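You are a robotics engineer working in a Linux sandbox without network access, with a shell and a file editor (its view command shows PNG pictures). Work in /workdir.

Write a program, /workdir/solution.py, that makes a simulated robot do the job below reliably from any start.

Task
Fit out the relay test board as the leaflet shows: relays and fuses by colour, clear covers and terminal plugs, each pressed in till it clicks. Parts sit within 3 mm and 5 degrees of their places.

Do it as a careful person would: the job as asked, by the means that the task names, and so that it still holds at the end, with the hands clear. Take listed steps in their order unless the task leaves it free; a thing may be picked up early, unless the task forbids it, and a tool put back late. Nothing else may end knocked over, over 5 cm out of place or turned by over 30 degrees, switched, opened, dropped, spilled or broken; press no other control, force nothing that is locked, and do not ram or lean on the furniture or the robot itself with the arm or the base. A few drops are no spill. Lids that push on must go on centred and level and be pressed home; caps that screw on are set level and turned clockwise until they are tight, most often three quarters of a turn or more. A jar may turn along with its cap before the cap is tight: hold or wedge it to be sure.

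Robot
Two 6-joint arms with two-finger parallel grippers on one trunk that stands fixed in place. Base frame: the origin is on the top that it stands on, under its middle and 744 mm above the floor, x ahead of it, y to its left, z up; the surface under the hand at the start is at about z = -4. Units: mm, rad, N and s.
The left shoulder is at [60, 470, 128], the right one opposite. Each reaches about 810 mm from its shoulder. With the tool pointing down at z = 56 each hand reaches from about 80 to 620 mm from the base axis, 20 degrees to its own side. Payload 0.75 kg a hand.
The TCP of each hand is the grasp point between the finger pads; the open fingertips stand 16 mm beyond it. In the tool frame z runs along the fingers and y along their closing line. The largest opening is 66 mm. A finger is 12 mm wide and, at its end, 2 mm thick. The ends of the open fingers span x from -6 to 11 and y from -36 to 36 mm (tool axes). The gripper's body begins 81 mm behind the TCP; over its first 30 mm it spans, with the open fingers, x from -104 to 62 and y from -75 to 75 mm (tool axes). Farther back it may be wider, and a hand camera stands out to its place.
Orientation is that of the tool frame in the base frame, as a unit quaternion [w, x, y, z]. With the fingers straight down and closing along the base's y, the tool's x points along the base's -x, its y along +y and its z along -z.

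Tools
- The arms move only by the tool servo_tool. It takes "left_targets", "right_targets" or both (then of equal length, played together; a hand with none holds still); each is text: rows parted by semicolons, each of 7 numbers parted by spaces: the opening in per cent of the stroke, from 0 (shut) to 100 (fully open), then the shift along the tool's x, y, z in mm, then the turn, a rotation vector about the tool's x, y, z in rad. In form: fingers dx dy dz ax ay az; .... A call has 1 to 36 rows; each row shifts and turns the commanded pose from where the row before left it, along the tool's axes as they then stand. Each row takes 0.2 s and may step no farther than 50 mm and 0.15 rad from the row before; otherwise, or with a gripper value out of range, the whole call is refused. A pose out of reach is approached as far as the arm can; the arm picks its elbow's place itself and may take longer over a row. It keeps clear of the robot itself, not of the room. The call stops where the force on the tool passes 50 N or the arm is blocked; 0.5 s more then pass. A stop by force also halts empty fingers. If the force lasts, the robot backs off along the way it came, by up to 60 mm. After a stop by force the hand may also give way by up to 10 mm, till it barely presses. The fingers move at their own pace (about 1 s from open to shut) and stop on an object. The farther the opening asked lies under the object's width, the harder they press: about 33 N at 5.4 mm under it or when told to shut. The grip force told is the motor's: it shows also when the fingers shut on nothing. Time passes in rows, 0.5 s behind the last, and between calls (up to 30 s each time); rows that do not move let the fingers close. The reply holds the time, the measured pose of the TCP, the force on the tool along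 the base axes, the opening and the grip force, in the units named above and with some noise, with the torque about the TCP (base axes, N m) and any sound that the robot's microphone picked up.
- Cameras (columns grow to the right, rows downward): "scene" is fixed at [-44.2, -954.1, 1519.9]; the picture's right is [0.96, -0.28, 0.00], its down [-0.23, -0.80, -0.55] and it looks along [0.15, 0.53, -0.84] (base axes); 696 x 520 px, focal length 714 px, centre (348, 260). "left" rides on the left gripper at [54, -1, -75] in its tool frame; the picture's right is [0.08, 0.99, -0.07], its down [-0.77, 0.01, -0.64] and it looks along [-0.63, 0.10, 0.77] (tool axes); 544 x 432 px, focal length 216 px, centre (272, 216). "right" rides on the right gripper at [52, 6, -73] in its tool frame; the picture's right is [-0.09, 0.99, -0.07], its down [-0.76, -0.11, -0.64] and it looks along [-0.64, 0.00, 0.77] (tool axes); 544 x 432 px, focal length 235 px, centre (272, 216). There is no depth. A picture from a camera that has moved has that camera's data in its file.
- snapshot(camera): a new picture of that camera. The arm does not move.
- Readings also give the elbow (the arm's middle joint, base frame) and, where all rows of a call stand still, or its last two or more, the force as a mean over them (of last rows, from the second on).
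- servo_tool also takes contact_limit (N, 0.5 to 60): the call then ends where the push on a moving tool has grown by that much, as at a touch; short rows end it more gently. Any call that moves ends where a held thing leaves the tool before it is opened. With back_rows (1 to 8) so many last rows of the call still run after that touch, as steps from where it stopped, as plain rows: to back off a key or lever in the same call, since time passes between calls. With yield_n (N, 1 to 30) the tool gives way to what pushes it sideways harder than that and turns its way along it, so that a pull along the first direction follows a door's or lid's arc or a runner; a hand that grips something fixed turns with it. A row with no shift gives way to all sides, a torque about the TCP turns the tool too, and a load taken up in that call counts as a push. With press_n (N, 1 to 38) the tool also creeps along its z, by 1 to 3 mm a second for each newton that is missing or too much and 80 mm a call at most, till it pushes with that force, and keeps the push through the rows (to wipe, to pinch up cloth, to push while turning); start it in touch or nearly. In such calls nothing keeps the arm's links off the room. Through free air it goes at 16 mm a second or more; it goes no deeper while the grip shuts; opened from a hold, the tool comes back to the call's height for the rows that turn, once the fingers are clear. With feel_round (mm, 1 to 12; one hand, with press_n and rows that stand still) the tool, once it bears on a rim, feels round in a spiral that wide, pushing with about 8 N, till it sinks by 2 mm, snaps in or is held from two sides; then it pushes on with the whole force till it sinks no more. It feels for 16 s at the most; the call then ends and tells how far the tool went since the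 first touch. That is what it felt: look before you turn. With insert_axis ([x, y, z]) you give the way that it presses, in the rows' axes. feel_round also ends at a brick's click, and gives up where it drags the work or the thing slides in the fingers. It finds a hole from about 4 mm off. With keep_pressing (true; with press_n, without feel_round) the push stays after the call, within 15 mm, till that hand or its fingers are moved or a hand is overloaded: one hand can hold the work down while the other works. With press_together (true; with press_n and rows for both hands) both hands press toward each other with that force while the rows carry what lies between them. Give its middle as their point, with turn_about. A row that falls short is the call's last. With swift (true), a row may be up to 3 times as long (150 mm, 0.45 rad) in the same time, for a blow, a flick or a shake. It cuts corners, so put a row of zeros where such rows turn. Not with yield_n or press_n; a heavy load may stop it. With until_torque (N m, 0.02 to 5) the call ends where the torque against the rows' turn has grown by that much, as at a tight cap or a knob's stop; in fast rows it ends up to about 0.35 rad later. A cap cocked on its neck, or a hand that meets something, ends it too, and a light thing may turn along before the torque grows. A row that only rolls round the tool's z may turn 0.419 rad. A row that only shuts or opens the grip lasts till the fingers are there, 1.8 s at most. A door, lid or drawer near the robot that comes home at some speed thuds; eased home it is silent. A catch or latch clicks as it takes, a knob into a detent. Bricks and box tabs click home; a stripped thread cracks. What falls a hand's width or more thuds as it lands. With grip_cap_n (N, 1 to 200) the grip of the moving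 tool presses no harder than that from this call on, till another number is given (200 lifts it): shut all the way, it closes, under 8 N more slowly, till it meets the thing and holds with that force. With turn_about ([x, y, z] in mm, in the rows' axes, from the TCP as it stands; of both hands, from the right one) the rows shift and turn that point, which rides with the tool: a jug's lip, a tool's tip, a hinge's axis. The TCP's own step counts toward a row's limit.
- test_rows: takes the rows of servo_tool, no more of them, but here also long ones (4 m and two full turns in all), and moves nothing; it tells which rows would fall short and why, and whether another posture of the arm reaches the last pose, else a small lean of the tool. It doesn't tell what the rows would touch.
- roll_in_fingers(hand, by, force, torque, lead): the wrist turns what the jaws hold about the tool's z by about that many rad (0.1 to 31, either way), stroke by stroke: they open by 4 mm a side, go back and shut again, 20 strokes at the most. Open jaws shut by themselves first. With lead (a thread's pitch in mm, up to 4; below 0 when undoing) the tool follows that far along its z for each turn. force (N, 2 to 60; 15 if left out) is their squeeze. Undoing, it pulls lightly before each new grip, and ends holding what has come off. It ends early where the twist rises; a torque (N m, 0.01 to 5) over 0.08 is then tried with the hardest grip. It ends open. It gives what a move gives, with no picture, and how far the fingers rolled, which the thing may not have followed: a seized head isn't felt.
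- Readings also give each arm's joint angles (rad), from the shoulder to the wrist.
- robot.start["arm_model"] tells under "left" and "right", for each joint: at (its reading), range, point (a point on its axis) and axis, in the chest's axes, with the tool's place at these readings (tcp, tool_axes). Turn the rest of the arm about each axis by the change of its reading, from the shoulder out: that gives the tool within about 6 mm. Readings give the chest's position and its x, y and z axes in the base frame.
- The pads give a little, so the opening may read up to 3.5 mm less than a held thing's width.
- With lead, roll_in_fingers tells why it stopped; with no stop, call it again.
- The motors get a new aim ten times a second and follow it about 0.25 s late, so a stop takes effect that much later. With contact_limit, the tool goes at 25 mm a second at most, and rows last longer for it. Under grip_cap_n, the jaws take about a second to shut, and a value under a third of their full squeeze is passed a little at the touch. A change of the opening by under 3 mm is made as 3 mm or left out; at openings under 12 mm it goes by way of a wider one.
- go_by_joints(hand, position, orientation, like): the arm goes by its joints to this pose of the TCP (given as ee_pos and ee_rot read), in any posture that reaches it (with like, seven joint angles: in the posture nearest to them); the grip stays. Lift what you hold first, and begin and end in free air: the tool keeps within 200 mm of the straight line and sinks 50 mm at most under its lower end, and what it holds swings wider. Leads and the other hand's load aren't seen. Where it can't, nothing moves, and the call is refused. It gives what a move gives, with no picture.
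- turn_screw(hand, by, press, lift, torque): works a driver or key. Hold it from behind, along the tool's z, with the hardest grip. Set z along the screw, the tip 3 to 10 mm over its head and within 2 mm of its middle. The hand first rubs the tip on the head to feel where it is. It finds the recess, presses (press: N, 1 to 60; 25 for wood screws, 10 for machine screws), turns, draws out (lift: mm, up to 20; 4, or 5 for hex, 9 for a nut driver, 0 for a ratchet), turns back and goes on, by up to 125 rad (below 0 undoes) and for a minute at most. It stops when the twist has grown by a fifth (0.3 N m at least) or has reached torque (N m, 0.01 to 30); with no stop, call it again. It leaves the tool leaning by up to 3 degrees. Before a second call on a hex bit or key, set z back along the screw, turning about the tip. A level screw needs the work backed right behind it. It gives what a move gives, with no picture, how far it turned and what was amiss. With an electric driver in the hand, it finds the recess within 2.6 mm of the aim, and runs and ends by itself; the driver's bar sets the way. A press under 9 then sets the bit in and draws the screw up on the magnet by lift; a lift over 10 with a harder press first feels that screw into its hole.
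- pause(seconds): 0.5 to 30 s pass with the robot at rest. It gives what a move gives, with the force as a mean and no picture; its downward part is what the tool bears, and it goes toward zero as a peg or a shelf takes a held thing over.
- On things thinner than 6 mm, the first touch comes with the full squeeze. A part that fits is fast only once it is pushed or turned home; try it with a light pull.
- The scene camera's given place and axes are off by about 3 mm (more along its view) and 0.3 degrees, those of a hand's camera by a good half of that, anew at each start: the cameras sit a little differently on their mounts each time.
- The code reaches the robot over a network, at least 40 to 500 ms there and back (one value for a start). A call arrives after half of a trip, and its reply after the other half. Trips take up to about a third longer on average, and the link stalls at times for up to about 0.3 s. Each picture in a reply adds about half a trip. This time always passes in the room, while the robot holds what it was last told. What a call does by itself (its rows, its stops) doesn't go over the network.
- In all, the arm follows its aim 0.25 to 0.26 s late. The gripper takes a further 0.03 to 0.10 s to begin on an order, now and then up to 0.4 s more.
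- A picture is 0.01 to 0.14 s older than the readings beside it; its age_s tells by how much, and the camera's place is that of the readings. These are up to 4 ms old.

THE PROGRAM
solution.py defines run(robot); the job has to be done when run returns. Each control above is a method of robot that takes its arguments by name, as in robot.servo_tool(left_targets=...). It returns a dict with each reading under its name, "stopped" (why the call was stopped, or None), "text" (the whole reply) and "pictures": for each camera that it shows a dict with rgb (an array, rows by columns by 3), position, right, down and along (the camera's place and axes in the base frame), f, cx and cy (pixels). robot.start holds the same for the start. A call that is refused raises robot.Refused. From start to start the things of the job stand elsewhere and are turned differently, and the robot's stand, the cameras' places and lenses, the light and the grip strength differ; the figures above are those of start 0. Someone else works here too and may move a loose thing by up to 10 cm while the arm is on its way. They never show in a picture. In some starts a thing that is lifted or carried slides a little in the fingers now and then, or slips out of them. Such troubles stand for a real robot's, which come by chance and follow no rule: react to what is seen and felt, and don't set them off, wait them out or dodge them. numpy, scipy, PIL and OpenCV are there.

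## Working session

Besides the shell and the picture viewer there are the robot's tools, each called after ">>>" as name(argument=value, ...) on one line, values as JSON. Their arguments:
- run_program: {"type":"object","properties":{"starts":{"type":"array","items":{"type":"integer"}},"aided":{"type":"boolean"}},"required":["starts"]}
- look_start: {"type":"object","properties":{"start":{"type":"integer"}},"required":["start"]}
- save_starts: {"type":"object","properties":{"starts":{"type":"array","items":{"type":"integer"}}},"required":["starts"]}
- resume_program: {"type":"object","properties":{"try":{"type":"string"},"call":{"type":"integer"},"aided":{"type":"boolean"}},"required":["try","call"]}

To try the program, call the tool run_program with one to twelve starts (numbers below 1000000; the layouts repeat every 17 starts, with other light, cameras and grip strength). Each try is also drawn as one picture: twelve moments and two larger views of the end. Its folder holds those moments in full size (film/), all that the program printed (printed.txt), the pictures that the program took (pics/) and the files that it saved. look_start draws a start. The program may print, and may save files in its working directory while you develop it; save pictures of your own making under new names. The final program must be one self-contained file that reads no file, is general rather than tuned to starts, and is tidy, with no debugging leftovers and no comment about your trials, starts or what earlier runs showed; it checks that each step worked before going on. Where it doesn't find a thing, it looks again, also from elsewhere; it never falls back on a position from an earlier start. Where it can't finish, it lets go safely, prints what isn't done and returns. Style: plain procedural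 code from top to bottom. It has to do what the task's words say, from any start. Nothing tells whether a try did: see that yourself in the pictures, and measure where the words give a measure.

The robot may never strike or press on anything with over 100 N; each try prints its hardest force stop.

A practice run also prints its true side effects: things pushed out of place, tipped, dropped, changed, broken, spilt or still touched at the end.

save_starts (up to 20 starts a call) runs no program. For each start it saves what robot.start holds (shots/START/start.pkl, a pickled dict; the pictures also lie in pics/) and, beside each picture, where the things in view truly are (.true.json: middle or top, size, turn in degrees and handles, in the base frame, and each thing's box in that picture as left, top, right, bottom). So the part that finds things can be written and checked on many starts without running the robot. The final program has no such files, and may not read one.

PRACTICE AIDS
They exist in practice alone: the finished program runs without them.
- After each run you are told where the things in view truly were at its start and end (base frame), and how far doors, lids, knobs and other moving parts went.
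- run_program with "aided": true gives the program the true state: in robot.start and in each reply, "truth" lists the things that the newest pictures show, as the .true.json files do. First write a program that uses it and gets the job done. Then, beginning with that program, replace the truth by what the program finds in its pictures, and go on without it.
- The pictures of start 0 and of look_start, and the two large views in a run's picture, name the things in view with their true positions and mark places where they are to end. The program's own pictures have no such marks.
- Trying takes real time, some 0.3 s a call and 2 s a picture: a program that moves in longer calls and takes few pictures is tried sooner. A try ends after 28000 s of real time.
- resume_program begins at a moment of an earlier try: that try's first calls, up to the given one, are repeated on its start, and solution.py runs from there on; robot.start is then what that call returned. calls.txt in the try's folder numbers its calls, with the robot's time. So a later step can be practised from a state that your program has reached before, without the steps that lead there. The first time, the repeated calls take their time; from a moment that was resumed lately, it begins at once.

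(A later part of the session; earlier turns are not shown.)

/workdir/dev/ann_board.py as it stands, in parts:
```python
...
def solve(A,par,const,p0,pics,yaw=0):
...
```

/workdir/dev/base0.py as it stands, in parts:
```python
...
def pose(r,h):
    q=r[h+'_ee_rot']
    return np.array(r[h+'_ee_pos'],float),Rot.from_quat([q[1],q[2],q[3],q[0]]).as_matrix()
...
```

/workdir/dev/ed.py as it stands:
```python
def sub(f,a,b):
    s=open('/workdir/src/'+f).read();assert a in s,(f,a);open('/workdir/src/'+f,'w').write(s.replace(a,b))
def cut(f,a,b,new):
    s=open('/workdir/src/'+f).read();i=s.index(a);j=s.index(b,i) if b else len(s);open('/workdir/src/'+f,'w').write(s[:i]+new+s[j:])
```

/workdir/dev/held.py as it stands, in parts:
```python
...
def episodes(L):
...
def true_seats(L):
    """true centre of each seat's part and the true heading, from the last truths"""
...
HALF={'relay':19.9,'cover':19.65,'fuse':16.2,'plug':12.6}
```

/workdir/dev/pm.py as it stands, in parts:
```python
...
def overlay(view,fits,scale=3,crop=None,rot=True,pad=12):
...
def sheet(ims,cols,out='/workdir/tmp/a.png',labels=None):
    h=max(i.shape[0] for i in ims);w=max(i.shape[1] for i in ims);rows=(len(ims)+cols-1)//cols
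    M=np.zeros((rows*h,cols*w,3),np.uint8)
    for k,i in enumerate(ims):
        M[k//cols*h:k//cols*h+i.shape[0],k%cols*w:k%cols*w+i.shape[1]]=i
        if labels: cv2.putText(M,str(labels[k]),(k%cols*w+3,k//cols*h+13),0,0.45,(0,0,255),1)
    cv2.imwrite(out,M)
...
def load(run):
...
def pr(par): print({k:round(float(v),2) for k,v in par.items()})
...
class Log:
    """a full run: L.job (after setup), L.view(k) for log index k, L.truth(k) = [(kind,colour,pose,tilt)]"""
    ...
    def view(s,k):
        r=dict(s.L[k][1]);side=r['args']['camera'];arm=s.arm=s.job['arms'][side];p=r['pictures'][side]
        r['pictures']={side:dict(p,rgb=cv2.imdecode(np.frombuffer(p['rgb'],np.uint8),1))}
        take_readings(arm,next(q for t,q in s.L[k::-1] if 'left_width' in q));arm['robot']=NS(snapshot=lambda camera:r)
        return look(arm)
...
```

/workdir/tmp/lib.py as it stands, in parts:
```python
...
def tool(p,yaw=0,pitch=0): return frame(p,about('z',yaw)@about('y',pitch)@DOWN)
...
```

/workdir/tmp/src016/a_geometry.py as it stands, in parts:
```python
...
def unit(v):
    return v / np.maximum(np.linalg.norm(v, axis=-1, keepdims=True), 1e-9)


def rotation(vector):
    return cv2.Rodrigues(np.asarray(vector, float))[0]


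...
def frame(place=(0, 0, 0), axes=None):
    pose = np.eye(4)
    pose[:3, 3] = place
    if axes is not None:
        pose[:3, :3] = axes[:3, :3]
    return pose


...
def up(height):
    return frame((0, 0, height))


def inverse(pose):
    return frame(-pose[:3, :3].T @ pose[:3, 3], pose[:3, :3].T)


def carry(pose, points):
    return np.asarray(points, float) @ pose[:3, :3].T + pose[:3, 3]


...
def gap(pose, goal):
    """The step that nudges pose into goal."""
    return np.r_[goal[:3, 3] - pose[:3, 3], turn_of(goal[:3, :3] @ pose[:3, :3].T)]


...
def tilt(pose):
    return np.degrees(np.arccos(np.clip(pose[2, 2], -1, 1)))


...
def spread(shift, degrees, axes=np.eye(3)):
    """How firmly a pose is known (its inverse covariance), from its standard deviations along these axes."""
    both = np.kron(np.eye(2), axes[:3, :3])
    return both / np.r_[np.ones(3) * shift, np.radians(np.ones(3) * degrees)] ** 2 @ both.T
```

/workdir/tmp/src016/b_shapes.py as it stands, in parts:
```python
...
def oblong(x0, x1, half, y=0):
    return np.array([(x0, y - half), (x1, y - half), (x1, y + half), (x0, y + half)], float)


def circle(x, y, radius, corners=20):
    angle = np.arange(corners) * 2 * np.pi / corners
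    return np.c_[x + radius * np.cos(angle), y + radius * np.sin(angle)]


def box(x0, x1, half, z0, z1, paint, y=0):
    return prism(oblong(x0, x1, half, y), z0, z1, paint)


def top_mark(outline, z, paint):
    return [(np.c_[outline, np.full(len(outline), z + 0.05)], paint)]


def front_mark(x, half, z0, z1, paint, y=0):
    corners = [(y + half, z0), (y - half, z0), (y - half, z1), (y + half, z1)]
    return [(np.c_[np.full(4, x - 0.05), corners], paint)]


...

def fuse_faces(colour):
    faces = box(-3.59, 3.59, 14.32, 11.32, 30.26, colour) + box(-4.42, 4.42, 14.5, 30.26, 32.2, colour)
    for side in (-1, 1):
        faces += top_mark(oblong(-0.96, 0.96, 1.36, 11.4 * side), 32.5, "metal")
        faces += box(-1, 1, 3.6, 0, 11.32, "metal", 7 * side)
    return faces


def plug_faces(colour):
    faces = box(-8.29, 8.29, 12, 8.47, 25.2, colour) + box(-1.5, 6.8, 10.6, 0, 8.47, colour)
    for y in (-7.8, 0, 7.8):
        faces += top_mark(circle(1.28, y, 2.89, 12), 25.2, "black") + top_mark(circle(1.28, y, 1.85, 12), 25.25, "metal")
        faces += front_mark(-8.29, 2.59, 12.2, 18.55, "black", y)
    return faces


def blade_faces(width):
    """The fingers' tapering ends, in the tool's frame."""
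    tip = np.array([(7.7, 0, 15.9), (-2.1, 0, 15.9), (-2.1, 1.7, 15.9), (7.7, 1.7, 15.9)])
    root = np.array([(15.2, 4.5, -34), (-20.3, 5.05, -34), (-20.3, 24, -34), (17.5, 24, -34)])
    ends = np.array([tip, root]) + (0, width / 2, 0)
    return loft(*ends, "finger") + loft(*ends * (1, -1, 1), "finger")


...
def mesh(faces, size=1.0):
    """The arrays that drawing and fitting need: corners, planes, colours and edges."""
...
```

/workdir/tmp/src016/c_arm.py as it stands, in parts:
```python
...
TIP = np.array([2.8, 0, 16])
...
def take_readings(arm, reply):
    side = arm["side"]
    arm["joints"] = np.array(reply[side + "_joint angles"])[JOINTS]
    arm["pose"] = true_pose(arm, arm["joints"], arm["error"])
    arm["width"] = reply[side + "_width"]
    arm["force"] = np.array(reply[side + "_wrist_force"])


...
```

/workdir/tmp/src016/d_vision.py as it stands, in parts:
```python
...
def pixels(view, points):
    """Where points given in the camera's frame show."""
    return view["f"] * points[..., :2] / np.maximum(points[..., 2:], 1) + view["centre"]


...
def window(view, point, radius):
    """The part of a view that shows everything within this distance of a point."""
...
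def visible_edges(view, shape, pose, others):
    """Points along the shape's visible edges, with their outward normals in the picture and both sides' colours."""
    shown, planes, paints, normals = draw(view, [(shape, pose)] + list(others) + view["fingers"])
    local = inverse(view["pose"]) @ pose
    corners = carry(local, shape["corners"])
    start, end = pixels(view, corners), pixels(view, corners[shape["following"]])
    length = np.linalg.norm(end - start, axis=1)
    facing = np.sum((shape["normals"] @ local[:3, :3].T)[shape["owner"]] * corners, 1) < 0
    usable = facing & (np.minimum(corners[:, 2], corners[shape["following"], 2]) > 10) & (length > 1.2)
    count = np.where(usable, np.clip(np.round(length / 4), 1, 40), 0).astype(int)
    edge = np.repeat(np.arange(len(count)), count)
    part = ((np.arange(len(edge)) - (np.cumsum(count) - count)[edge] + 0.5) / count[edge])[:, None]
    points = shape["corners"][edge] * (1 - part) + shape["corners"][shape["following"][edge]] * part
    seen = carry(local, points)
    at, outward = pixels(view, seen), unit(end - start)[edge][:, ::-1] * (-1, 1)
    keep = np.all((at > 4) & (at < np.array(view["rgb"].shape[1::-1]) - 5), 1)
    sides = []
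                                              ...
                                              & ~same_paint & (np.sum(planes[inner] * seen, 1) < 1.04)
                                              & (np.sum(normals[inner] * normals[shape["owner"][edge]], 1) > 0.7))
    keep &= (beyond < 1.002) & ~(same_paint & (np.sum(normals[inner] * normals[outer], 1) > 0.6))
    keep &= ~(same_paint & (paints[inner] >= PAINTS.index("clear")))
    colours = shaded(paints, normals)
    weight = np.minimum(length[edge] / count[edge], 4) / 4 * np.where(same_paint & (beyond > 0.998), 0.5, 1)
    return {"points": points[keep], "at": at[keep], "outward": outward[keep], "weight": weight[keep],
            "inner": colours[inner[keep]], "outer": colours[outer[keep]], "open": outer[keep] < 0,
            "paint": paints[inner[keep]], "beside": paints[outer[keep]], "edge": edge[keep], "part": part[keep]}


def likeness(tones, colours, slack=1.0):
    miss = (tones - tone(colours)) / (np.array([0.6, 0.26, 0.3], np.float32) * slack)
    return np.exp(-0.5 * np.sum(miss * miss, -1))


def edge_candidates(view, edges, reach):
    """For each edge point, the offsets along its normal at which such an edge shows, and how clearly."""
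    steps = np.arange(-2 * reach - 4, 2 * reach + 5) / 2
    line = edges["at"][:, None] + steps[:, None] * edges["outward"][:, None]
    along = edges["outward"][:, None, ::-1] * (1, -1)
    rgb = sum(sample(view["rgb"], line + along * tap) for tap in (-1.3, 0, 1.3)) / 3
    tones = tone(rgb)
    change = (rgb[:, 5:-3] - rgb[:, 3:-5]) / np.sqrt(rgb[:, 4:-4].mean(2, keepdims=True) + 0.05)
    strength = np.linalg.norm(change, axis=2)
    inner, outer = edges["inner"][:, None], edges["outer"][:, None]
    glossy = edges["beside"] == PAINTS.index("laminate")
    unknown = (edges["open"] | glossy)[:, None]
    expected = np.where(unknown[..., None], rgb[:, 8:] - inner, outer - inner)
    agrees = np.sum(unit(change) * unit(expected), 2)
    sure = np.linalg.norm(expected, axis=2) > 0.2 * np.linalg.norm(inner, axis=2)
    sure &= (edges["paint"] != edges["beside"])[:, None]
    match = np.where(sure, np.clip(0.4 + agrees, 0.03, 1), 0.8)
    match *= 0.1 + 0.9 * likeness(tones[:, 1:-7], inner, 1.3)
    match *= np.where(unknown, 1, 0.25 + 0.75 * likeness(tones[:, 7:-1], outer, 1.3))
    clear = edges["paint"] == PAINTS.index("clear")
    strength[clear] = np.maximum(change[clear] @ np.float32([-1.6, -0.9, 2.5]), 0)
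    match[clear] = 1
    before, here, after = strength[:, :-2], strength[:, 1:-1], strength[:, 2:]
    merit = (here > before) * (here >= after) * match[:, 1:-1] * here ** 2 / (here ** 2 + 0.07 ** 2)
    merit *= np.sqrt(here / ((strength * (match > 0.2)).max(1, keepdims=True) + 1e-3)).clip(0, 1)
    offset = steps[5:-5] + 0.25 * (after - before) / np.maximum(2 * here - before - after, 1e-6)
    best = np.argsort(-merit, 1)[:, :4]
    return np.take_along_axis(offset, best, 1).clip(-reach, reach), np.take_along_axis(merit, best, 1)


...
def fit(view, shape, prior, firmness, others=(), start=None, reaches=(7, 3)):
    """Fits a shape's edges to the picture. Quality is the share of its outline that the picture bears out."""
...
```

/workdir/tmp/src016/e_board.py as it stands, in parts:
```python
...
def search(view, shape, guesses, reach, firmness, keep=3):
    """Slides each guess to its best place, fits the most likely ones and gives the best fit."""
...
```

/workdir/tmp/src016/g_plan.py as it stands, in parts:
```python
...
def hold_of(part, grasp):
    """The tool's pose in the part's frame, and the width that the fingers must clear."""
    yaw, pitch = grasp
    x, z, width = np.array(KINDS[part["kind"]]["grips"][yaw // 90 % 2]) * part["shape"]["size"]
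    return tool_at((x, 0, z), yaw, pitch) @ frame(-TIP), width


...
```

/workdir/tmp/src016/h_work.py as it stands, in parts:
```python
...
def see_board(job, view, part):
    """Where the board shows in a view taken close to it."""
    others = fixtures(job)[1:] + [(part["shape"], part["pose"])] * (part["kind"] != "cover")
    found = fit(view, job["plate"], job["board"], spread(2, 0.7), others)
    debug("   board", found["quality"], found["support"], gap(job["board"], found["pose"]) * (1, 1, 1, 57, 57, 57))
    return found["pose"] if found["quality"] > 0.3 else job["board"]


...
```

View /workdir/tmp/a.png

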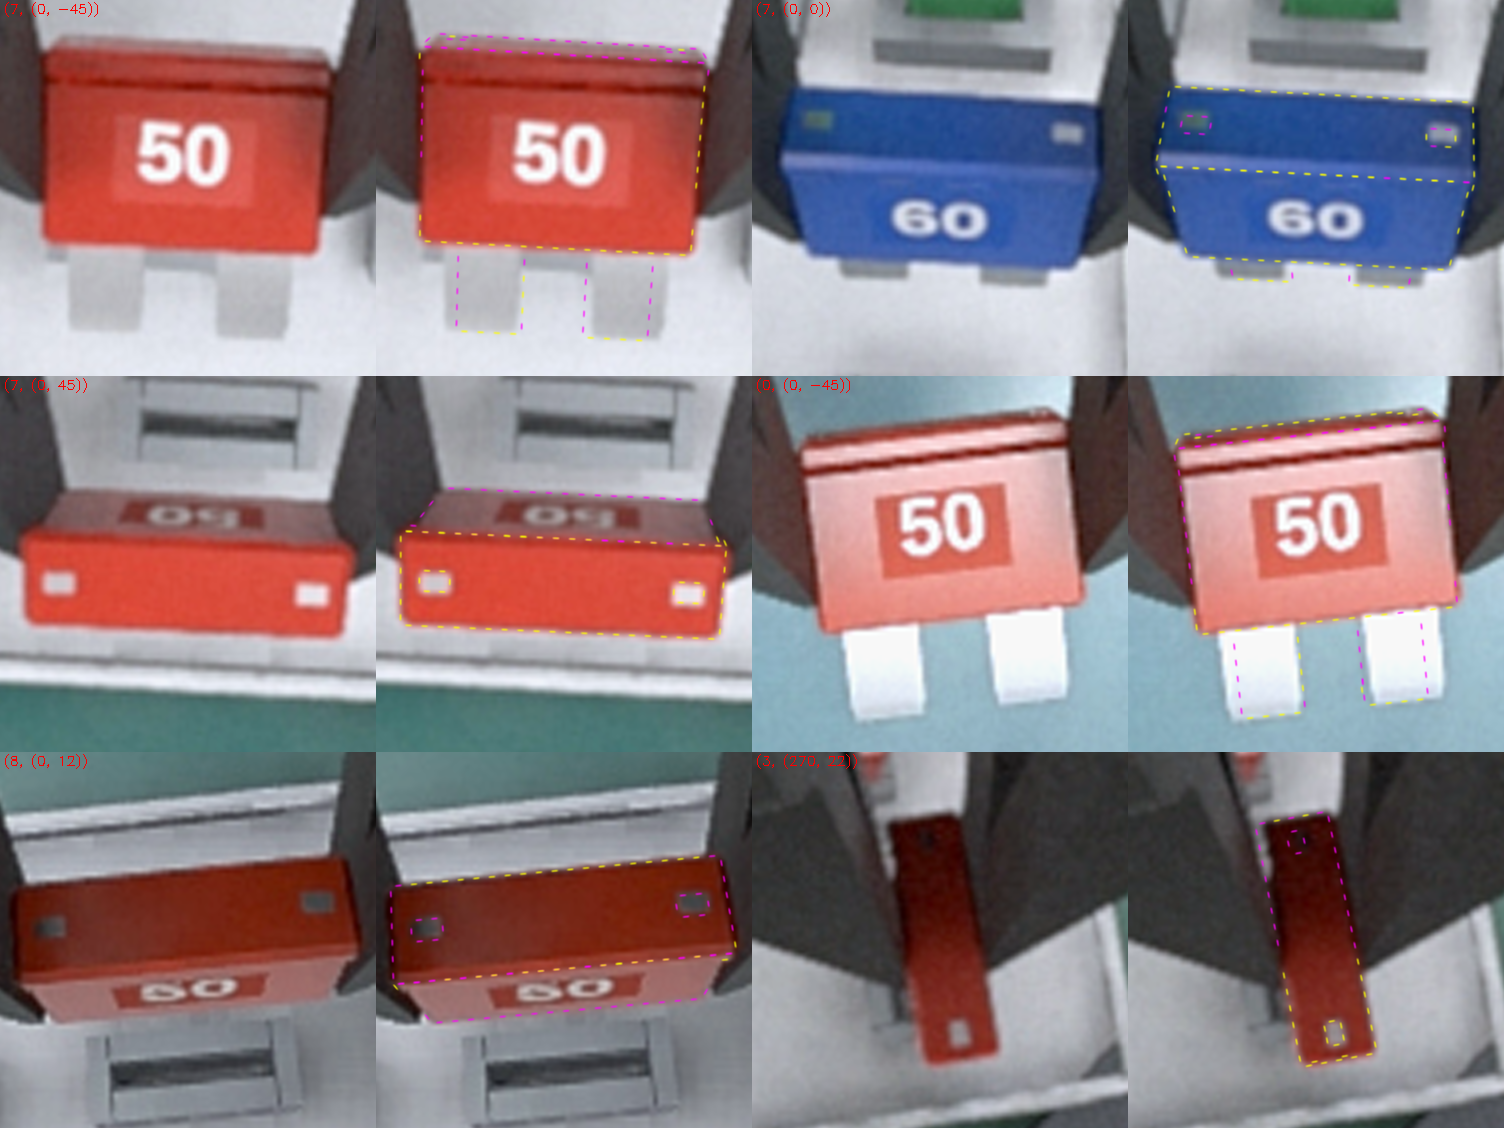

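```bash
cd /workdir
cat > tmp/mk.py <<'E'
# cache: per episode, cropped views + truth in the world frame
exec(open('/workdir/dev/pm.py').read());exec(open('/workdir/dev/held.py').read())
debug=lambda *a:0
for run in sys.argv[1:]:
    L=Log(run);back,x,res=true_seats(L);j=L.job;out=[]
    for e in episodes(L):
        if not e['gauge'] or e['insp'] is None: continue
        s=next(s for s in j['seats'] if s['name']==e['seat']);S=j['board']@s['place'];h=np.array([0,0,HALF[s['kind']]*j['size']])
        def pic(k,board=False):
            v=L.view(k);tool=L.arm['pose'];tip=carry(tool,TIP)
            T=[t for t in L.L[k][1]['truth'] if t['name'].split()[-1]==s['kind']]
            t=min(T,key=lambda t:np.linalg.norm(back(t['centre'])-tip));d={'k':k,'tool':tool,'tilt':t['tilt'],'yaw':t['yaw']+90-np.degrees(x[3]),'centre':back(t['centre'])}
            if board:
                for q in j['seats']: q['done']=any(np.linalg.norm(back(u['centre'])-carry(j['board']@q['place'],(0,0,HALF[q['kind']]*j['size'])))<3 and u is not t and u['name'].split()[-1]==q['kind'] for u in L.L[k][1]['truth'])
                d['board']=see_board(j,v,dict(s,pose=tool@inverse(hold_of(s,e['grasp'])[0])));d['centre']=carry(d['board']@inverse(j['board']),d['centre']);d['done']=[q['done'] for q in j['seats']]
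            w=window(v,tip if board or k==e['held'] else d['centre'],55);w['maps']=w['maps'].astype(np.float16);d['view']=w
            return d
        L.view(e['near'][-1]);take_readings(L.arm,L.L[e['grip']][1]);gt=L.arm['pose'];gw=L.arm['width']
        out.append(dict(e,kind=s['kind'],colour=s['colour'],place=s['place'],griptool=gt,gripwidth=gw,near=[pic(k) for k in e['near']],held=pic(e['held']),gauge=[pic(k,True) for k in e['gauge'][:5]]))
        for d in out[-1]['gauge']+[out[-1]['held']]: del d['view']['maps']
    pickle.dump(({k:j[k] for k in('size','seats','plate','board')},out),open('/workdir/tmp/ep_%s.pkl'%run,'wb'))
E
(python tmp/mk.py 016_start{0,3,5,7} & python tmp/mk.py 016_start{8,12,13,16}; wait); du -sh tmp/ep_*|tail -2; df -h /workdir | tail -1; grep -n "def fuse_p" -A8 dev/models.py; cat tmp/fitdims.py | tail -20
```

```text
122M	tmp/ep_016_start7.pkl
95M	tmp/ep_016_start8.pkl
/dev/vda        252G  4.4G   77G   6% /
28:def fuse_p(d,col='red'):
29-    p=NS(**d);F=box(-p.bx,p.bx,p.by,p.b0,p.b1,col)+box(-p.cx,p.cx,p.cy,p.b1,p.cz,col)
30-    for s in(1,-1): F+=top_mark(oblong(-p.tx,p.tx,p.tw,s*p.ty),p.cz,'metal')
31-    return F
32-GP=dict(bx=8.5,by=12,b0=9,b1=25.2,sx=1.5,sy=7,sr=2.7,mr=1.9,hy=7,hw=2.3,h0=12,h1=18)
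33-def plug_p(d,col=None):
34-    p=NS(**d);F=box(-p.bx,p.bx,p.by,p.b0,p.b1,'green')
35-    for s in(1,0,-1): F+=top_mark(circle(p.sx,s*p.sy,p.sr,12),p.b1,'black')+top_mark(circle(p.sx,s*p.sy,p.mr,12),p.b1+0.05,'metal')+front_mark(-p.bx,p.hw,p.h0,p.h1,'black',s*p.hy)
36-    return F
                if k!=kind: continue
                c=carry(inverse(v['pose'])@P,[0,0,15]);u=pixels(v,c)
                if c[2]<30 or np.linalg.norm(c)>(260 if k=='board' else 185) or not(40<u[0]<500 and 30<u[1]<400): continue
                paint_maps(v)
                if k!='board' and v['hidden'][int(u[1]),int(u[0])]: continue
                M=mesh(b(par) if k=='board' else b(par,col),0.93)
                rs=[]
                for dz,yaw in ((-5,0),(5,0),(0,5),(0,-5)):
                    Q,sc=slide(v,M,frame([0,0,dz])@P@about('z',yaw),27)
                    rs.append(fit(v,M,Q,spread(12,4),reaches=(7,4,3)))
                r=max(rs,key=lambda r:r['quality']);obs.append([v,r,col,P])
    print(kind,len(obs),np.sort([o[1]['quality'] for o in obs]))
    for it in range(10):
        thr=np.percentile([o[1]['quality'] for o in obs],20)
        par=refine_dims(b,par,free,[(v,r,0.93,spread(12,4)) for v,r,c,P in obs if r['quality']>thr])
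        for o in obs: o[1]=fit(o[0],mesh(b(par) if kind=='board' else b(par,o[2]),0.93),o[3],spread(12,4),start=o[1]['pose'],reaches=(5,3) if it%3==0 else (3,))
    pr(par);print(np.sort([o[1]['quality'] for o in obs]))
    pickle.dump([(o[0]['cam'],o[0]['read'],o[0]['pose'],o[1]['pose'],o[1]['quality'],o[1]['information'],o[3]) for o in obs],open(f'tmp/obs_{kind}.pkl','wb'))
    obs.sort(key=lambda o:-o[1]['support'])
    if kind!='board': sheet([overlay(o[0],[o[1]],5,(78,90)) for o in obs[:10]],5,f'tmp/{kind}.png')
```

```bash
cd /workdir && python - <<'E'
exec(open('dev/ed.py').read())
sub('d_vision.py','''    facing = np.sum((shape["normals"] @ local[:3, :3].T)[shape["owner"]] * corners, 1) < 0
    usable = facing & (''','''    facing = -np.sum((shape["normals"] @ local[:3, :3].T)[shape["owner"]] * unit(corners), 1)
    usable = (facing > 0) & (''')
sub('d_vision.py','''"paint": paints[inner[keep]], "beside": paints[outer[keep]], "edge"''','''"paint": paints[inner[keep]], "beside": paints[outer[keep]], "sheen": np.clip(1.2 - 2 * facing[edge[keep]], 0.1, 0.6),
            "edge"''')
sub('d_vision.py','''    match *= 0.1 + 0.9 * likeness(tones[:, 1:-7], inner, 1.3)
''','''    match *= 1 - (1 - edges["sheen"][:, None]) * (1 - likeness(tones[:, 1:-7], inner, 1.3))
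''')
E
cat > tmp/fd.py <<'E'
exec(open('/workdir/dev/pm.py').read());exec(open('/workdir/dev/held.py').read())
import glob
def fuse2(d,col):
    p=NS(**d);F=box(-p.bx,p.bx,p.by,p.b0,p.b1,col)+box(-p.cx,p.cx,p.cy,p.b1,p.cz,col)
    for s in(1,-1):
        F+=top_mark(oblong(-p.tx,p.tx,p.tw,s*p.ty),p.cz+.2,'metal')+box(-.6,.6,p.lw,p.l0,p.b0,'metal',s*p.ly)
        m=front_mark(-p.bx,p.nw,p.n0,p.n1,'white',s*p.ny);F+=m+[(m[0][0]*(-1,-1,1),'white')]
    return F
def plug2(d,col):
    p=NS(**d);F=box(-p.bx,p.bx,p.by,p.b0,p.b1,'green')+box(p.f0,p.f1,p.fy,p.fz,p.b0,'green')
    for s in(1,0,-1): F+=top_mark(circle(p.sx,s*p.sy,p.sr,12),p.b1,'black')+top_mark(circle(p.mx,s*p.sy,p.mr,12),p.b1+0.05,'metal')+front_mark(-p.bx,p.hw,p.h0,p.h1,'black',s*p.hy)
    return F
kind=sys.argv[1]
b,par={'fuse':(fuse2,dict(bx=3.59,by=14.32,b0=11.32,b1=29.4,cx=4.42,cy=14.5,cz=32.2,tx=.96,tw=1.36,ty=11.4,lw=4.1,ly=8.1,l0=0,nw=2.1,ny=2.55,n0=17.4,n1=23.6)),
 'plug':(plug2,dict(bx=8.29,by=12,b0=8.47,b1=25.2,f0=-1.5,f1=6.8,fy=10.6,fz=0,sx=1.28,mx=1.28,sy=7.8,sr=2.89,mr=1.85,hw=2.59,h0=12.2,h1=18.55,hy=7.8))}[kind]
obs=[]
for f in sorted(glob.glob('tmp/ep_016*')):
    j,E=pickle.load(open(f,'rb'))
    for e in E:
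        if e['kind']!=kind or e['near'][0]['tilt'] not in(0,88): continue
        h=np.array([0,0,HALF[kind]*j['size']]);hold=inverse(hold_of(dict(e,shape=j),e['grasp'])[0]);P=e['griptool']@hold
        upv=P[:3,2] if e['near'][0]['tilt']==0 else P[:3,0]*np.sign(P[2,0])+0.035*P[:3,2]
        R=inverse(e['griptool'])[:3,:3]@rotation(np.cross(unit(upv),(0,0,1)))@P[:3,:3]
        for d in e['gauge'][:1 if e['grasp']==(0,0) else 3]:
            A=d['tool'][:3,:3]@R
            if abs(tilt(frame(axes=A))-d['tilt'])>2: continue
            P=frame(d['centre']-A@h,A);obs.append([d['view'],None,e['colour'],P,j['size'],e['grasp']])
    del E
sig=np.r_[.5,.5,.6,np.radians([1,.6,1.5])];Fm=np.diag(sig**-2.)
print(len(obs))
for it in range(10):
    for o in obs: o[1]=fit(o[0],mesh(b(par,o[2]),o[4]),o[3],Fm,reaches=(5,3,2))
    # GN on dims with pose priors
    free=list(par);base=mesh(b(par,'red'));dC=np.array([(mesh(b({**par,k:par[k]+.01},'red'))['corners']-base['corners'])/.01 for k in free])
    H=np.eye(len(free))*3;g=np.zeros(len(free))
    for view,r,c,P,size,gr in obs:
        e=r['edges'];pose=r['pose'];axes=view['pose'][:3,:3];arms=e['points']@pose[:3,:3].T;seen=(arms+pose[:3,3]-view['pose'][:3,3])@axes
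        miss=e['aim']-np.sum((pixels(view,seen)-e['at'])*e['outward'],1)
        slope=np.c_[e['outward'],-np.sum(e['outward']*seen[:,:2],1)/seen[:,2]];slope=(slope*view['f']/seen[:,2:])@axes.T
        Jp=np.c_[slope,np.cross(arms,slope)];dP=dC[:,e['edge']]*(1-e['part'])+dC[:,base['following'][e['edge']]]*e['part']
        Jd=np.einsum('knc,nc->nk',dP*size,slope@pose[:3,:3]);w=e['weight']*e['hit']/(e['hit']+0.2)
        A=Jp.T@(Jp*w[:,None])+Fm;B=Jp.T@(Jd*w[:,None]);S=np.linalg.solve(A,B)
        H+=Jd.T@(Jd*w[:,None])-B.T@S;g+=Jd.T@(w*miss)-S.T@(Jp.T@(w*miss)+Fm@gap(pose,P))
    d=np.linalg.solve(H,g);par={k:par[k]+1.2*v for k,v in zip(free,d)}
    if it%3==0: print('q %.3f'%np.mean([o[1]['quality'] for o in obs]),'step %.2f'%np.abs(d).max())
pr(par)
for gr in sorted({o[5] for o in obs}):
    D=np.array([gap(np.eye(4),inverse(o[3]@up(16))@fit(o[0],mesh(b(par,o[2]),o[4]),o[3],spread(4,6),start=o[1]['pose'],reaches=(3,2,2))['pose']@up(16))*(1,1,1,57,57,57) for o in obs if o[5]==gr]);print(gr,len(D),D.mean(0),D.std(0))
sheet([overlay(o[0],[o[1]],4,(94,94)) for o in obs[::len(obs)//8][:8]],4,'tmp/%s.png'%kind)
E
(python tmp/fd.py fuse > tmp/o0 2>&1 &  python tmp/fd.py plug > tmp/o1 2>&1; wait); cat tmp/o0 tmp/o1
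```

```text
61
q 0.405 step 1.03
q 0.452 step 0.58
q 0.384 step 0.35
q 0.378 step 0.01
{'bx': 3.85, 'by': 13.97, 'b0': 12.19, 'b1': 32.55, 'cx': 4.31, 'cy': 14.16, 'cz': 31.14, 'tx': 0.97, 'tw': 1.37, 'ty': 11.38, 'lw': 4.16, 'ly': 8.07, 'l0': 0.9, 'nw': 1.98, 'ny': 2.39, 'n0': 19.42, 'n1': 23.35}
(0, -45) 9 [ 0.51 -0.24 -0.36  0.11  2.16 -0.41] [1.03 0.2  0.22 0.15 1.83 0.56]
(0, -12) 16 [ 0.23  0.12 -0.43 -0.23  0.33 -0.02] [0.31 0.25 0.4  0.36 1.53 0.38]
(0, 0) 18 [ 0.26  0.09 -0.17  0.06  0.8   0.09] [0.32 0.29 0.35 0.3  0.41 0.28]
(0, 12) 6 [-0.24 -0.26  0.59 -0.23  0.31  0.15] [0.3  0.38 0.25 0.72 0.54 0.23]
(0, 32) 3 [ 0.25 -0.03  2.93 -0.8   1.35 -0.07] [0.18 0.41 0.56 0.54 0.07 0.05]
(0, 45) 6 [ 0.74 -0.19  1.91 -0.1  -0.34  0.72] [0.39 0.32 0.45 0.51 0.91 0.37]
(270, 22) 3 [-0.44  0.71 -2.09  1.33  0.15  0.22] [0.36 0.18 0.21 0.6  0.19 0.27]
numpy/_core/fromnumeric.py:3860: RuntimeWarning: Mean of empty slice.
  return _methods._mean(a, axis=axis, dtype=dtype,
numpy/_core/_methods.py:144: RuntimeWarning: invalid value encountered in scalar divide
  ret = ret.dtype.type(ret / rcount)
0
q nan step 0.00
q nan step 0.00
q nan step 0.00
q nan step 0.00
{'bx': 8.29, 'by': 12.0, 'b0': 8.47, 'b1': 25.2, 'f0': -1.5, 'f1': 6.8, 'fy': 10.6, 'fz': 0.0, 'sx': 1.28, 'mx': 1.28, 'sy': 7.8, 'sr': 2.89, 'mr': 1.85, 'hw': 2.59, 'h0': 12.2, 'h1': 18.55, 'hy': 7.8}
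Traceback (most recent call last):
  File "/workdir/tmp/fd.py", line 49, in <module>
    sheet([overlay(o[0],[o[1]],4,(94,94)) for o in obs[::len(obs)//8][:8]],4,'tmp/%s.png'%kind)
                                                   ~~~^^^^^^^^^^^^^^^
ValueError: slice step cannot be zero
```

```bash
cd /workdir && python - <<'E'
s=open('tmp/fd.py').read()
s=s.replace("not in(0,88)","not in((0,88) if kind=='fuse' else range(7))").replace("        R=inverse","        if kind=='plug': upv=P[:3,2]+np.radians(e['near'][0]['tilt'])*P[:3,0];print((e['near'][0]['tilt'],e['held']['tilt']),end='')\n        R=inverse").replace("free=list(par)","free=[k for k in par if (kind,k)!=('fuse','b1')]")
open('tmp/fd.py','w').write(s)
E
(python tmp/fd.py fuse > tmp/o0 2>&1 &  python tmp/fd.py plug > tmp/o1 2>&1; wait); cat tmp/o0 tmp/o1; python -c "
import cv2,numpy as np
cv2.imwrite('/workdir/tmp/a.png',cv2.resize(np.vstack([cv2.imread('/workdir/tmp/%s.png'%k) for k in('fuse','plug')]),None,fx=.8,fy=.8,interpolation=cv2.INTER_AREA))"
```

```text
61
q 0.405 step 0.99
Traceback (most recent call last):
  File "/workdir/tmp/fd.py", line 33, in <module>
    for o in obs: o[1]=fit(o[0],mesh(b(par,o[2]),o[4]),o[3],Fm,reaches=(5,3,2))
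                                     ~^^^^^^^^^^
  File "/workdir/tmp/fd.py", line 4, in fuse2
    p=NS(**d);F=box(-p.bx,p.bx,p.by,p.b0,p.b1,col)+box(-p.cx,p.cx,p.cy,p.b1,p.cz,col)
                                         ^^^^
AttributeError: 'types.SimpleNamespace' object has no attribute 'b1'. Did you mean: 'b0'?
(4, 3)(4, 3)(4, 3)(4, 4)(3, 3)(4, 4)(4, 4)(4, 4)(4, 3)(4, 3)(4, 3)(4, 3)(4, 4)(4, 3)(4, 4)(4, 4)(4, 4)(4, 5)(4, 4)(4, 3)(4, 3)(4, 4)(4, 4)(4, 4)(4, 4)(4, 4)(4, 4)(4, 3)(4, 4)(4, 2)(4, 3)(4, 3)6
q 0.515 step 0.53
q 0.537 step 0.05
q 0.536 step 0.02
q 0.536 step 0.01
{'bx': 7.99, 'by': 11.52, 'b0': 8.55, 'b1': 26.21, 'f0': -1.5, 'f1': 6.8, 'fy': 10.59, 'fz': 0.0, 'sx': 1.4, 'mx': 1.34, 'sy': 7.66, 'sr': 2.86, 'mr': 1.77, 'hw': 2.47, 'h0': 12.47, 'h1': 19.22, 'hy': 7.78}
(0, -22) 3 [ 0.53 -0.57 -0.15  2.06  1.41  0.23] [0.31 0.07 0.22 0.3  0.07 0.25]
(90, 12) 1 [ 1.01 -0.91  2.18  0.08  5.12  0.91] [0. 0. 0. 0. 0. 0.]
(180, 22) 2 [ 0.58  0.52 -0.09  2.48  0.85 -0.47] [0.14 0.08 0.05 1.03 0.95 0.3 ]
Traceback (most recent call last):
  File "/workdir/tmp/fd.py", line 50, in <module>
    sheet([overlay(o[0],[o[1]],4,(94,94)) for o in obs[::len(obs)//8][:8]],4,'tmp/%s.png'%kind)
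                                                   ~~~^^^^^^^^^^^^^^^
ValueError: slice step cannot be zeroTraceback (most recent call last):
  File "<string>", line 3, in <module>
    cv2.imwrite('/workdir/tmp/a.png',cv2.resize(np.vstack([cv2.imread('/workdir/tmp/%s.png'%k) for k in('fuse','plug')]),None,fx=.8,fy=.8,interpolation=cv2.INTER_AREA))
                                                ~~~~~~~~~^^^^^^^^^^^^^^^^^^^^^^^^^^^^^^^^^^^^^^^^^^^^^^^^^^^^^^^^^^^^^^^
    return _nx.concatenate(arrs, 0, dtype=dtype, casting=casting)
           ~~~~~~~~~~~~~~~^^^^^^^^^^^^^^^^^^^^^^^^^^^^^^^^^^^^^^^
ValueError: all the input array dimensions except for the concatenation axis must match exactly, but along dimension 1, the array at index 0 has size 1504 and the array at index 1 has size 1950
```

View /workdir/tmp/a.png

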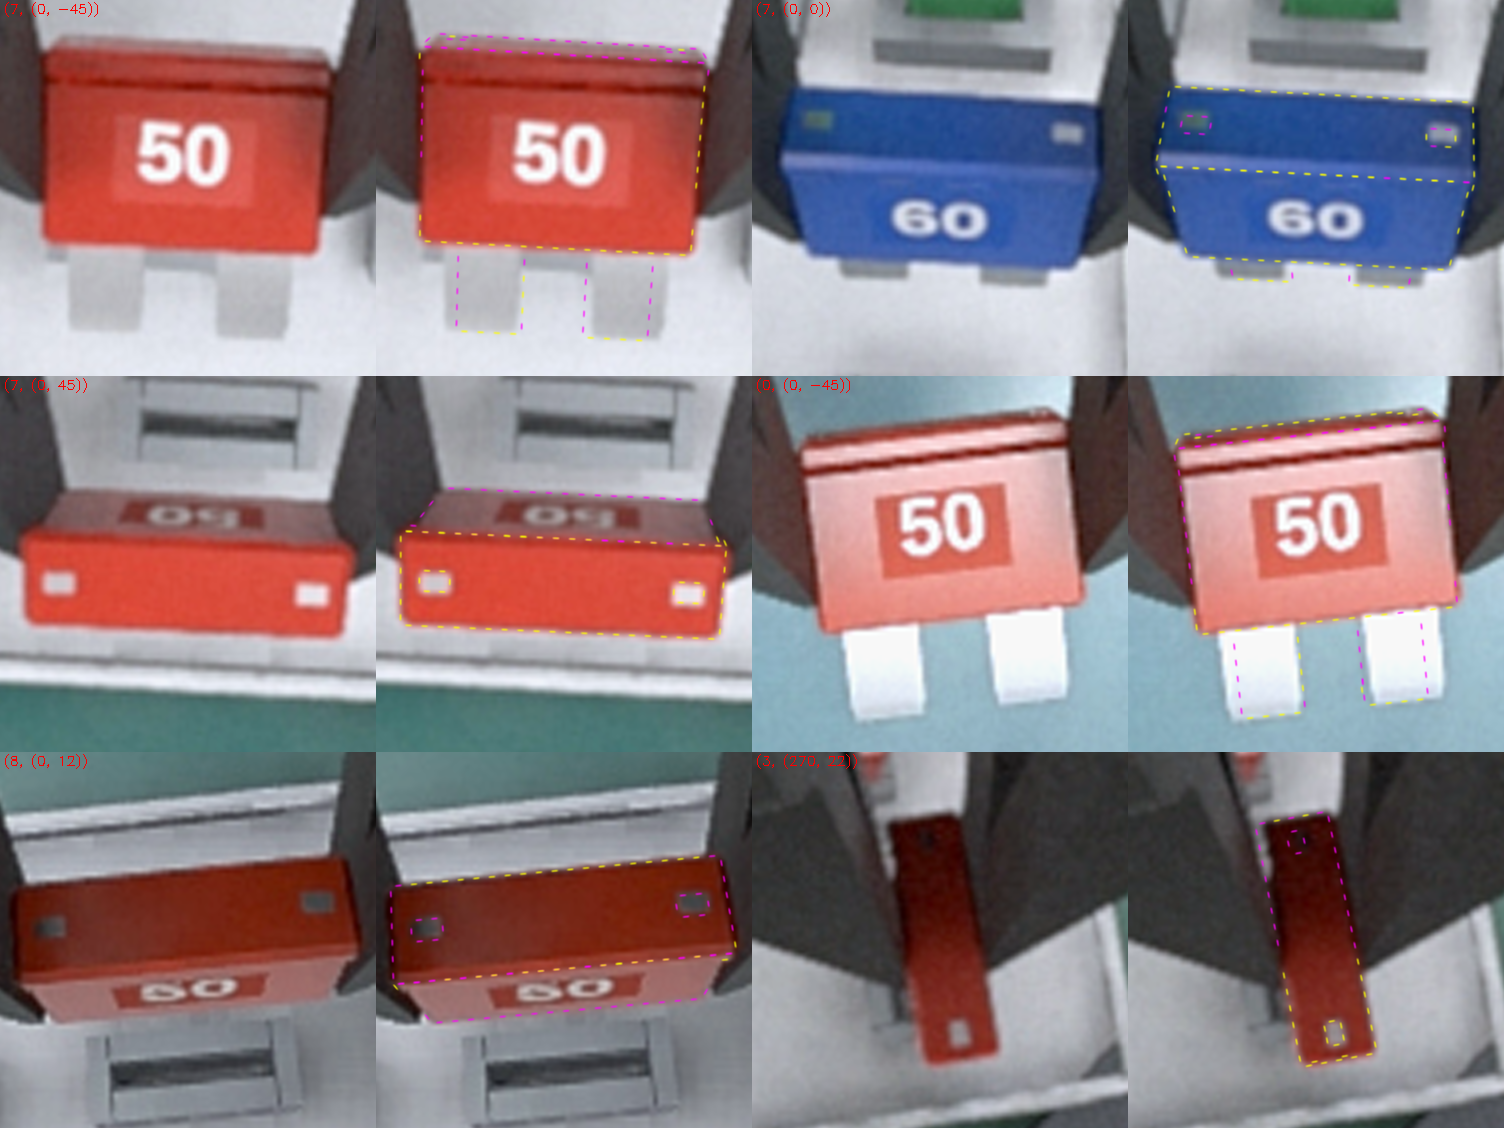

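```bash
cd /workdir && python - <<'E'
s=open('tmp/fd.py').read()
s=s.replace("upv=P[:3,2]+np.radians","upv=P[:3,2]-np.radians").replace(";print((e['near'][0]['tilt'],e['held']['tilt']),end='')","").replace("par={k:par[k]+1.2*v for k,v in zip(free,d)}","par.update({k:par[k]+1.2*v for k,v in zip(free,d)})")
open('tmp/fd.py','w').write(s)
E
(python tmp/fd.py fuse > tmp/o0 2>&1 &  python tmp/fd.py plug > tmp/o1 2>&1; wait); cat tmp/o0 tmp/o1; python -c "
import cv2,numpy as np
cv2.imwrite('/workdir/tmp/a.png',cv2.resize(np.vstack([cv2.imread('/workdir/tmp/%s.png'%k) for k in('fuse','plug')]),None,fx=.75,fy=.75,interpolation=cv2.INTER_AREA))"
```

```text
61
q 0.405 step 0.99
q 0.451 step 0.28
q 0.451 step 0.02
q 0.451 step 0.00
{'bx': 3.96, 'by': 13.93, 'b0': 12.19, 'b1': 29.4, 'cx': 4.6, 'cy': 14.07, 'cz': 31.86, 'tx': 0.97, 'tw': 1.37, 'ty': 11.38, 'lw': 4.15, 'ly': 8.06, 'l0': 0.74, 'nw': 1.97, 'ny': 2.39, 'n0': 19.52, 'n1': 23.35}
(0, -45) 9 [ 0.24 -0.17 -0.28  0.11  1.96  0.07] [0.52 0.21 0.61 0.14 1.47 0.47]
(0, -12) 16 [ 0.08  0.12 -0.17 -0.22 -0.44 -0.06] [0.31 0.25 0.4  0.34 1.52 0.44]
(0, 0) 18 [ 0.24  0.1  -0.07  0.14  0.26  0.1 ] [0.29 0.28 0.33 0.4  0.42 0.33]
(0, 12) 6 [-0.11 -0.24  0.3  -0.12 -0.    0.13] [0.32 0.37 0.35 0.56 0.61 0.12]
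(0, 32) 3 [-0.06  0.    1.17  1.09  1.05 -0.35] [0.2  0.2  0.29 1.18 0.09 0.24]
(0, 45) 6 [ 0.42 -0.17  0.98 -1.05 -0.2   1.09] [0.3  0.36 0.5  0.6  0.91 0.59]
(270, 22) 3 [ 1.13  0.28  1.01  1.31 -2.74  0.91] [0.25 0.13 0.68 0.45 0.3  0.02]
41
q 0.504 step 1.04
q 0.577 step 0.08
q 0.577 step 0.02
q 0.577 step 0.04
{'bx': 8.1, 'by': 11.53, 'b0': 8.44, 'b1': 26.09, 'f0': -1.5, 'f1': 7.41, 'fy': 10.58, 'fz': 1.32, 'sx': 0.79, 'mx': 0.89, 'sy': 7.67, 'sr': 2.94, 'mr': 1.81, 'hw': 2.47, 'h0': 11.79, 'h1': 17.34, 'hy': 7.79}
(0, -22) 3 [ 0.91 -0.43 -0.65  2.56 -1.14  1.01] [0.35 0.11 0.19 0.05 0.09 0.06]
(0, -12) 3 [ 0.64  0.83 -0.51  0.59  0.72 -0.34] [0.31 0.01 0.23 0.33 0.21 0.23]
(0, 0) 26 [ 0.04 -0.08 -0.08 -0.06  1.13  0.1 ] [0.3  0.38 0.43 0.54 0.64 0.43]
(90, -12) 3 [ 0.03  0.2   0.09 -0.3  -0.6  -0.24] [0.34 0.28 0.13 0.28 0.45 0.19]
(90, 12) 3 [-0.03 -0.39  1.06 -1.55  0.11 -0.52] [0.33 0.2  0.1  0.18 0.53 0.21]
(180, 22) 3 [ 0.02  0.07  0.   -1.16 -0.55 -0.81] [0.18 0.32 0.55 2.09 0.48 0.42]
```

```bash
cd /workdir && python - <<'E'
exec(open('dev/ed.py').read())
cut('b_shapes.py','def fuse_faces','def blade_faces','''def fuse_faces(colour):
    faces = box(-3.96, 3.96, 13.93, 12.19, 29.4, colour) + box(-4.6, 4.6, 14.07, 29.4, 31.86, colour)
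    for side in (-1, 1):
        digit = front_mark(-3.96, 1.97, 19.52, 23.35, "white", 2.39 * side)
        faces += digit + [(corners * (-1, -1, 1), paint) for corners, paint in digit]
        faces += top_mark(oblong(-0.97, 0.97, 1.37, 11.38 * side), 32.06, "metal")
        faces += box(-0.6, 0.6, 4.15, 0.74, 12.19, "metal", 8.06 * side)
    return faces


def plug_faces(colour):
    faces = box(-8.1, 8.1, 11.53, 8.44, 26.09, colour) + box(-1.5, 7.41, 10.58, 1.32, 8.44, colour)
    for y in (-7.7, 0, 7.7):
        faces += top_mark(circle(0.82, y, 2.94, 12), 26.09, "black") + top_mark(circle(0.82, y, 1.81, 12), 26.14, "metal")
        faces += front_mark(-8.1, 2.47, 11.79, 17.34, "black", y)
    return faces


''')
E
cat > dev/pr.py <<'E'
# pr.py RUN... : one line per insertion: last gauge, then (force,height) per press; | = push with tips
import sys,re
pat=sys.argv[1]
for run in sys.argv[2:]:
    out=[];cur='';tips=False
    for l in open('/workdir/runs/%s/debug.txt'%run):
        w=l.split()
        if w[1]=='===':
            out.append(cur);cur='';name=w[4][0]+w[5];n=0;tips=False
        if w[1]=='plan': g=re.search(r"\((-?\d+), (-?\d+)\)",l);name+=' %s/%s'%(g[1],g[2])
        if w[1]=='gauge': G=re.search(r'\[(.*?)\]',l)[1].split();n+=1;fresh=True
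        if w[1]=='press':
            F,D=[[float(v) for v in x.split()] for x in re.findall(r'\[(.*?)\]',l)]
            if not cur: cur='%s %s %s'%(run.split('start')[1],w[0],name)
            if fresh: cur+=' g%d(%s)'%(n,','.join(G[:3]));fresh=False
            if float(w[-1])<2 and not tips: cur+=' |';tips=True
            cur+=' %d@%.1f%s'%(F[2],D[2],'*' if w[-2]=='True' else '')
    print('\n'.join(o for o in out+[cur] if re.search(pat,o)))
E
python dev/pr.py " r[1-4]|\|" 016_start{0,3,5,7,8,12,13,16}
```

```text
0 71 r4 90/45 g2(0.1,-0.9,4.9) 17@3.1 25@3.3 35@-1.3*
0 98 r1 0/0 g2(-0.2,-0.1,4.3) 21@2.4 23@2.0 36@-0.8*
0 124 r3 270/-22 g2(-0.1,-0.4,5.5) 20@3.5 23@3.8 31@2.7 | 16@2.3 23@2.0 34@-1.2*
0 161 r2 180/-12 g2(0.2,1.3,4.8) 20@3.2 23@2.8 28@1.0*
0 201 c4 90/32 g8(-0.4,2.2,2.7) 17@2.8 24@2.2 30@2.4 | 12@1.2 12@0.7 32@-0.1*
3 70 r4 0/0 g2(-0.2,-1.6,4.8) 23@4.0 24@2.7 17@2.9 32@-4.9*
3 97 r1 0/0 g2(-0.2,-1.6,4.6) 21@4.3 27@2.3 26@-3.8*
3 123 r3 0/0 g2(-0.4,0.,5.4) 19@3.7 23@2.4 27@-2.8*
3 149 r2 180/0 g2(-1.2,-1.1,3.3) 18@2.2 21@1.3 29@-2.8*
3 329 f1 0/45 g6(1.8,-0.3,4.5) 3@-9.0 | 3@-8.2
3 368 f4 0/0 g6(-0.3,-0.1,4.6) 10@-6.7 | 1@-3.7
5 71 r1 0/-22 g2(0.,1.3,5.4) 16@6.4 24@3.6 30@-2.2*
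5 99 r4 0/0 g2(-0.4,1.5,5.2) 19@4.7 24@2.6 29@-0.3 | 17@4.3 24@3.3 25@0.1*
5 133 r2 0/0 g2(-0.4,1.6,5.4) 20@6.2 26@4.7 31@-0.3 | 17@4.6 24@4.0 28@1.2*
5 169 r3 0/12 g2(-0.2,1.2,4.7) 21@4.3 25@2.8 27@1.3 | 18@4.3 28@4.3 32@2.6 37@0.2*
5 216 c1 0/22 g6(0.2,-0.1,1.6) 16@-0.2 20@-1.4 16@0.0 19@-0.3 36@-1.5 | 12@0.6 25@0.1 33@-0.0 35@0.5 41@0.4
7 74 r1 0/0 g3(-0.5,-0.4,5.5) 20@3.7 18@-0.1*
7 101 r4 0/-12 g3(-0.4,1.6,5.7) 24@4.4 28@3.6 | 17@4.2 20@0.3*
7 134 r2 0/0 g2(-0.4,-0.7,5.4) 21@2.3 22@2.3 27@-2.7*
7 160 r3 0/-22 g2(0.2,1.2,5.4) 21@5.1 27@3.3 | 16@4.0 21@2.5 17@2.3 28@2.3 43@-0.2*
7 412 f4 0/-45 g8(-2.3,0.3,6.5) 12@-2.1 9@-2.8 16@-2.9 22@-2.5 23@-10.2 | 2@0.1 1@-13.8
8 73 r4 270/-22 g2(0.1,-1.3,5.8) 18@3.9 22@3.6 25@-2.1*
8 102 r1 0/0 g2(-0.4,-1.9,5.9) 19@1.6 18@0.0 17@-0.9 29@-4.9*
8 129 r3 0/-12 g2(-0.1,-1.2,6.5) 16@2.8 24@1.6 24@-3.3*
8 156 r2 0/12 g2(-0.2,-0.2,4.7) 19@1.6 18@-0.4 15@-1.0 18@-4.7*
8 309 c1 0/-12 g4(0.1,-0.3,1.2) 17@-0.1 17@-0.6 19@-0.6 26@-1.8 26@-17.5 | 7@0.7 9@-0.1 23@-0.3*
8 472 p1 0/0 g3(-1.4,-0.4,4.3) 15@0.1 23@0.1 24@-3.8 | 15@2.3 19@2.3 34@1.3*
8 537 p3 0/0 g3(0.4,0.2,3.9) 16@-0.3 20@-0.4 16@-0.4 22@-0.3 31@-5.8 | 17@2.0 23@1.5 29@1.7*
8 575 p4 0/0 g3(-1.1,0.5,4.5) 17@0.1 12@0.2 20@-3.5 | 18@1.6 22@1.1 29@0.7*
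12 71 r4 0/0 g2(-0.2,-1.2,4.1) 15@-0.0*
12 97 r1 0/0 g2(-0.4,-0.9,4.9) 14@0.3*
12 121 r3 0/0 g2(-0.3,-1.2,5.2) 20@3.4 22@-0.2*
12 146 r2 0/0 g2(-0.4,-1.2,4.4) 16@0.2*
13 71 r4 0/-12 g2(-0.1,1.7,5.6) 22@3.7 26@1.9 29@-1.8*
13 100 r1 0/12 g2(0.,-1.2,3.2) 21@2.1 21@-0.1 25@-1.4 20@-5.3*
13 130 r3 0/0 g3(-0.4,-0.4,5.1) 18@3.7 23@-0.9 17@-0.9 21@-1.0 35@-4.4*
13 158 r2 0/0 g2(-0.3,-1.4,5.) 22@4.2 22@0.1 18@0.7 31@-5.0*
16 95 r4 90/12 g3(-0.8,-1.5,5.8) 24@5.1 29@4.9 | 14@2.8 21@1.8 27@2.4 34@1.8 39@1.9
16 131 r1 0/-12 g2(0.,0.3,6.1) 19@4.9 23@2.1 19@1.8 41@-1.5*
16 175 r4 180/22 g4(0.3,-0.3,6.1) 19@3.2 19@2.6 21@2.7 32@-1.0*
16 202 r3 180/0 g2(0.2,1.6,4.9) 20@3.5 20@3.1 34@-0.2*
16 228 r2 180/0 g2(0.2,-0.7,5.5) 20@3.4 26@3.4 28@-1.7*
16 362 f3 0/0 g2(1.3,0.1,7.3) 19@2.9 27@2.3 | 18@3.9 24@3.6 32@-0.9*
```

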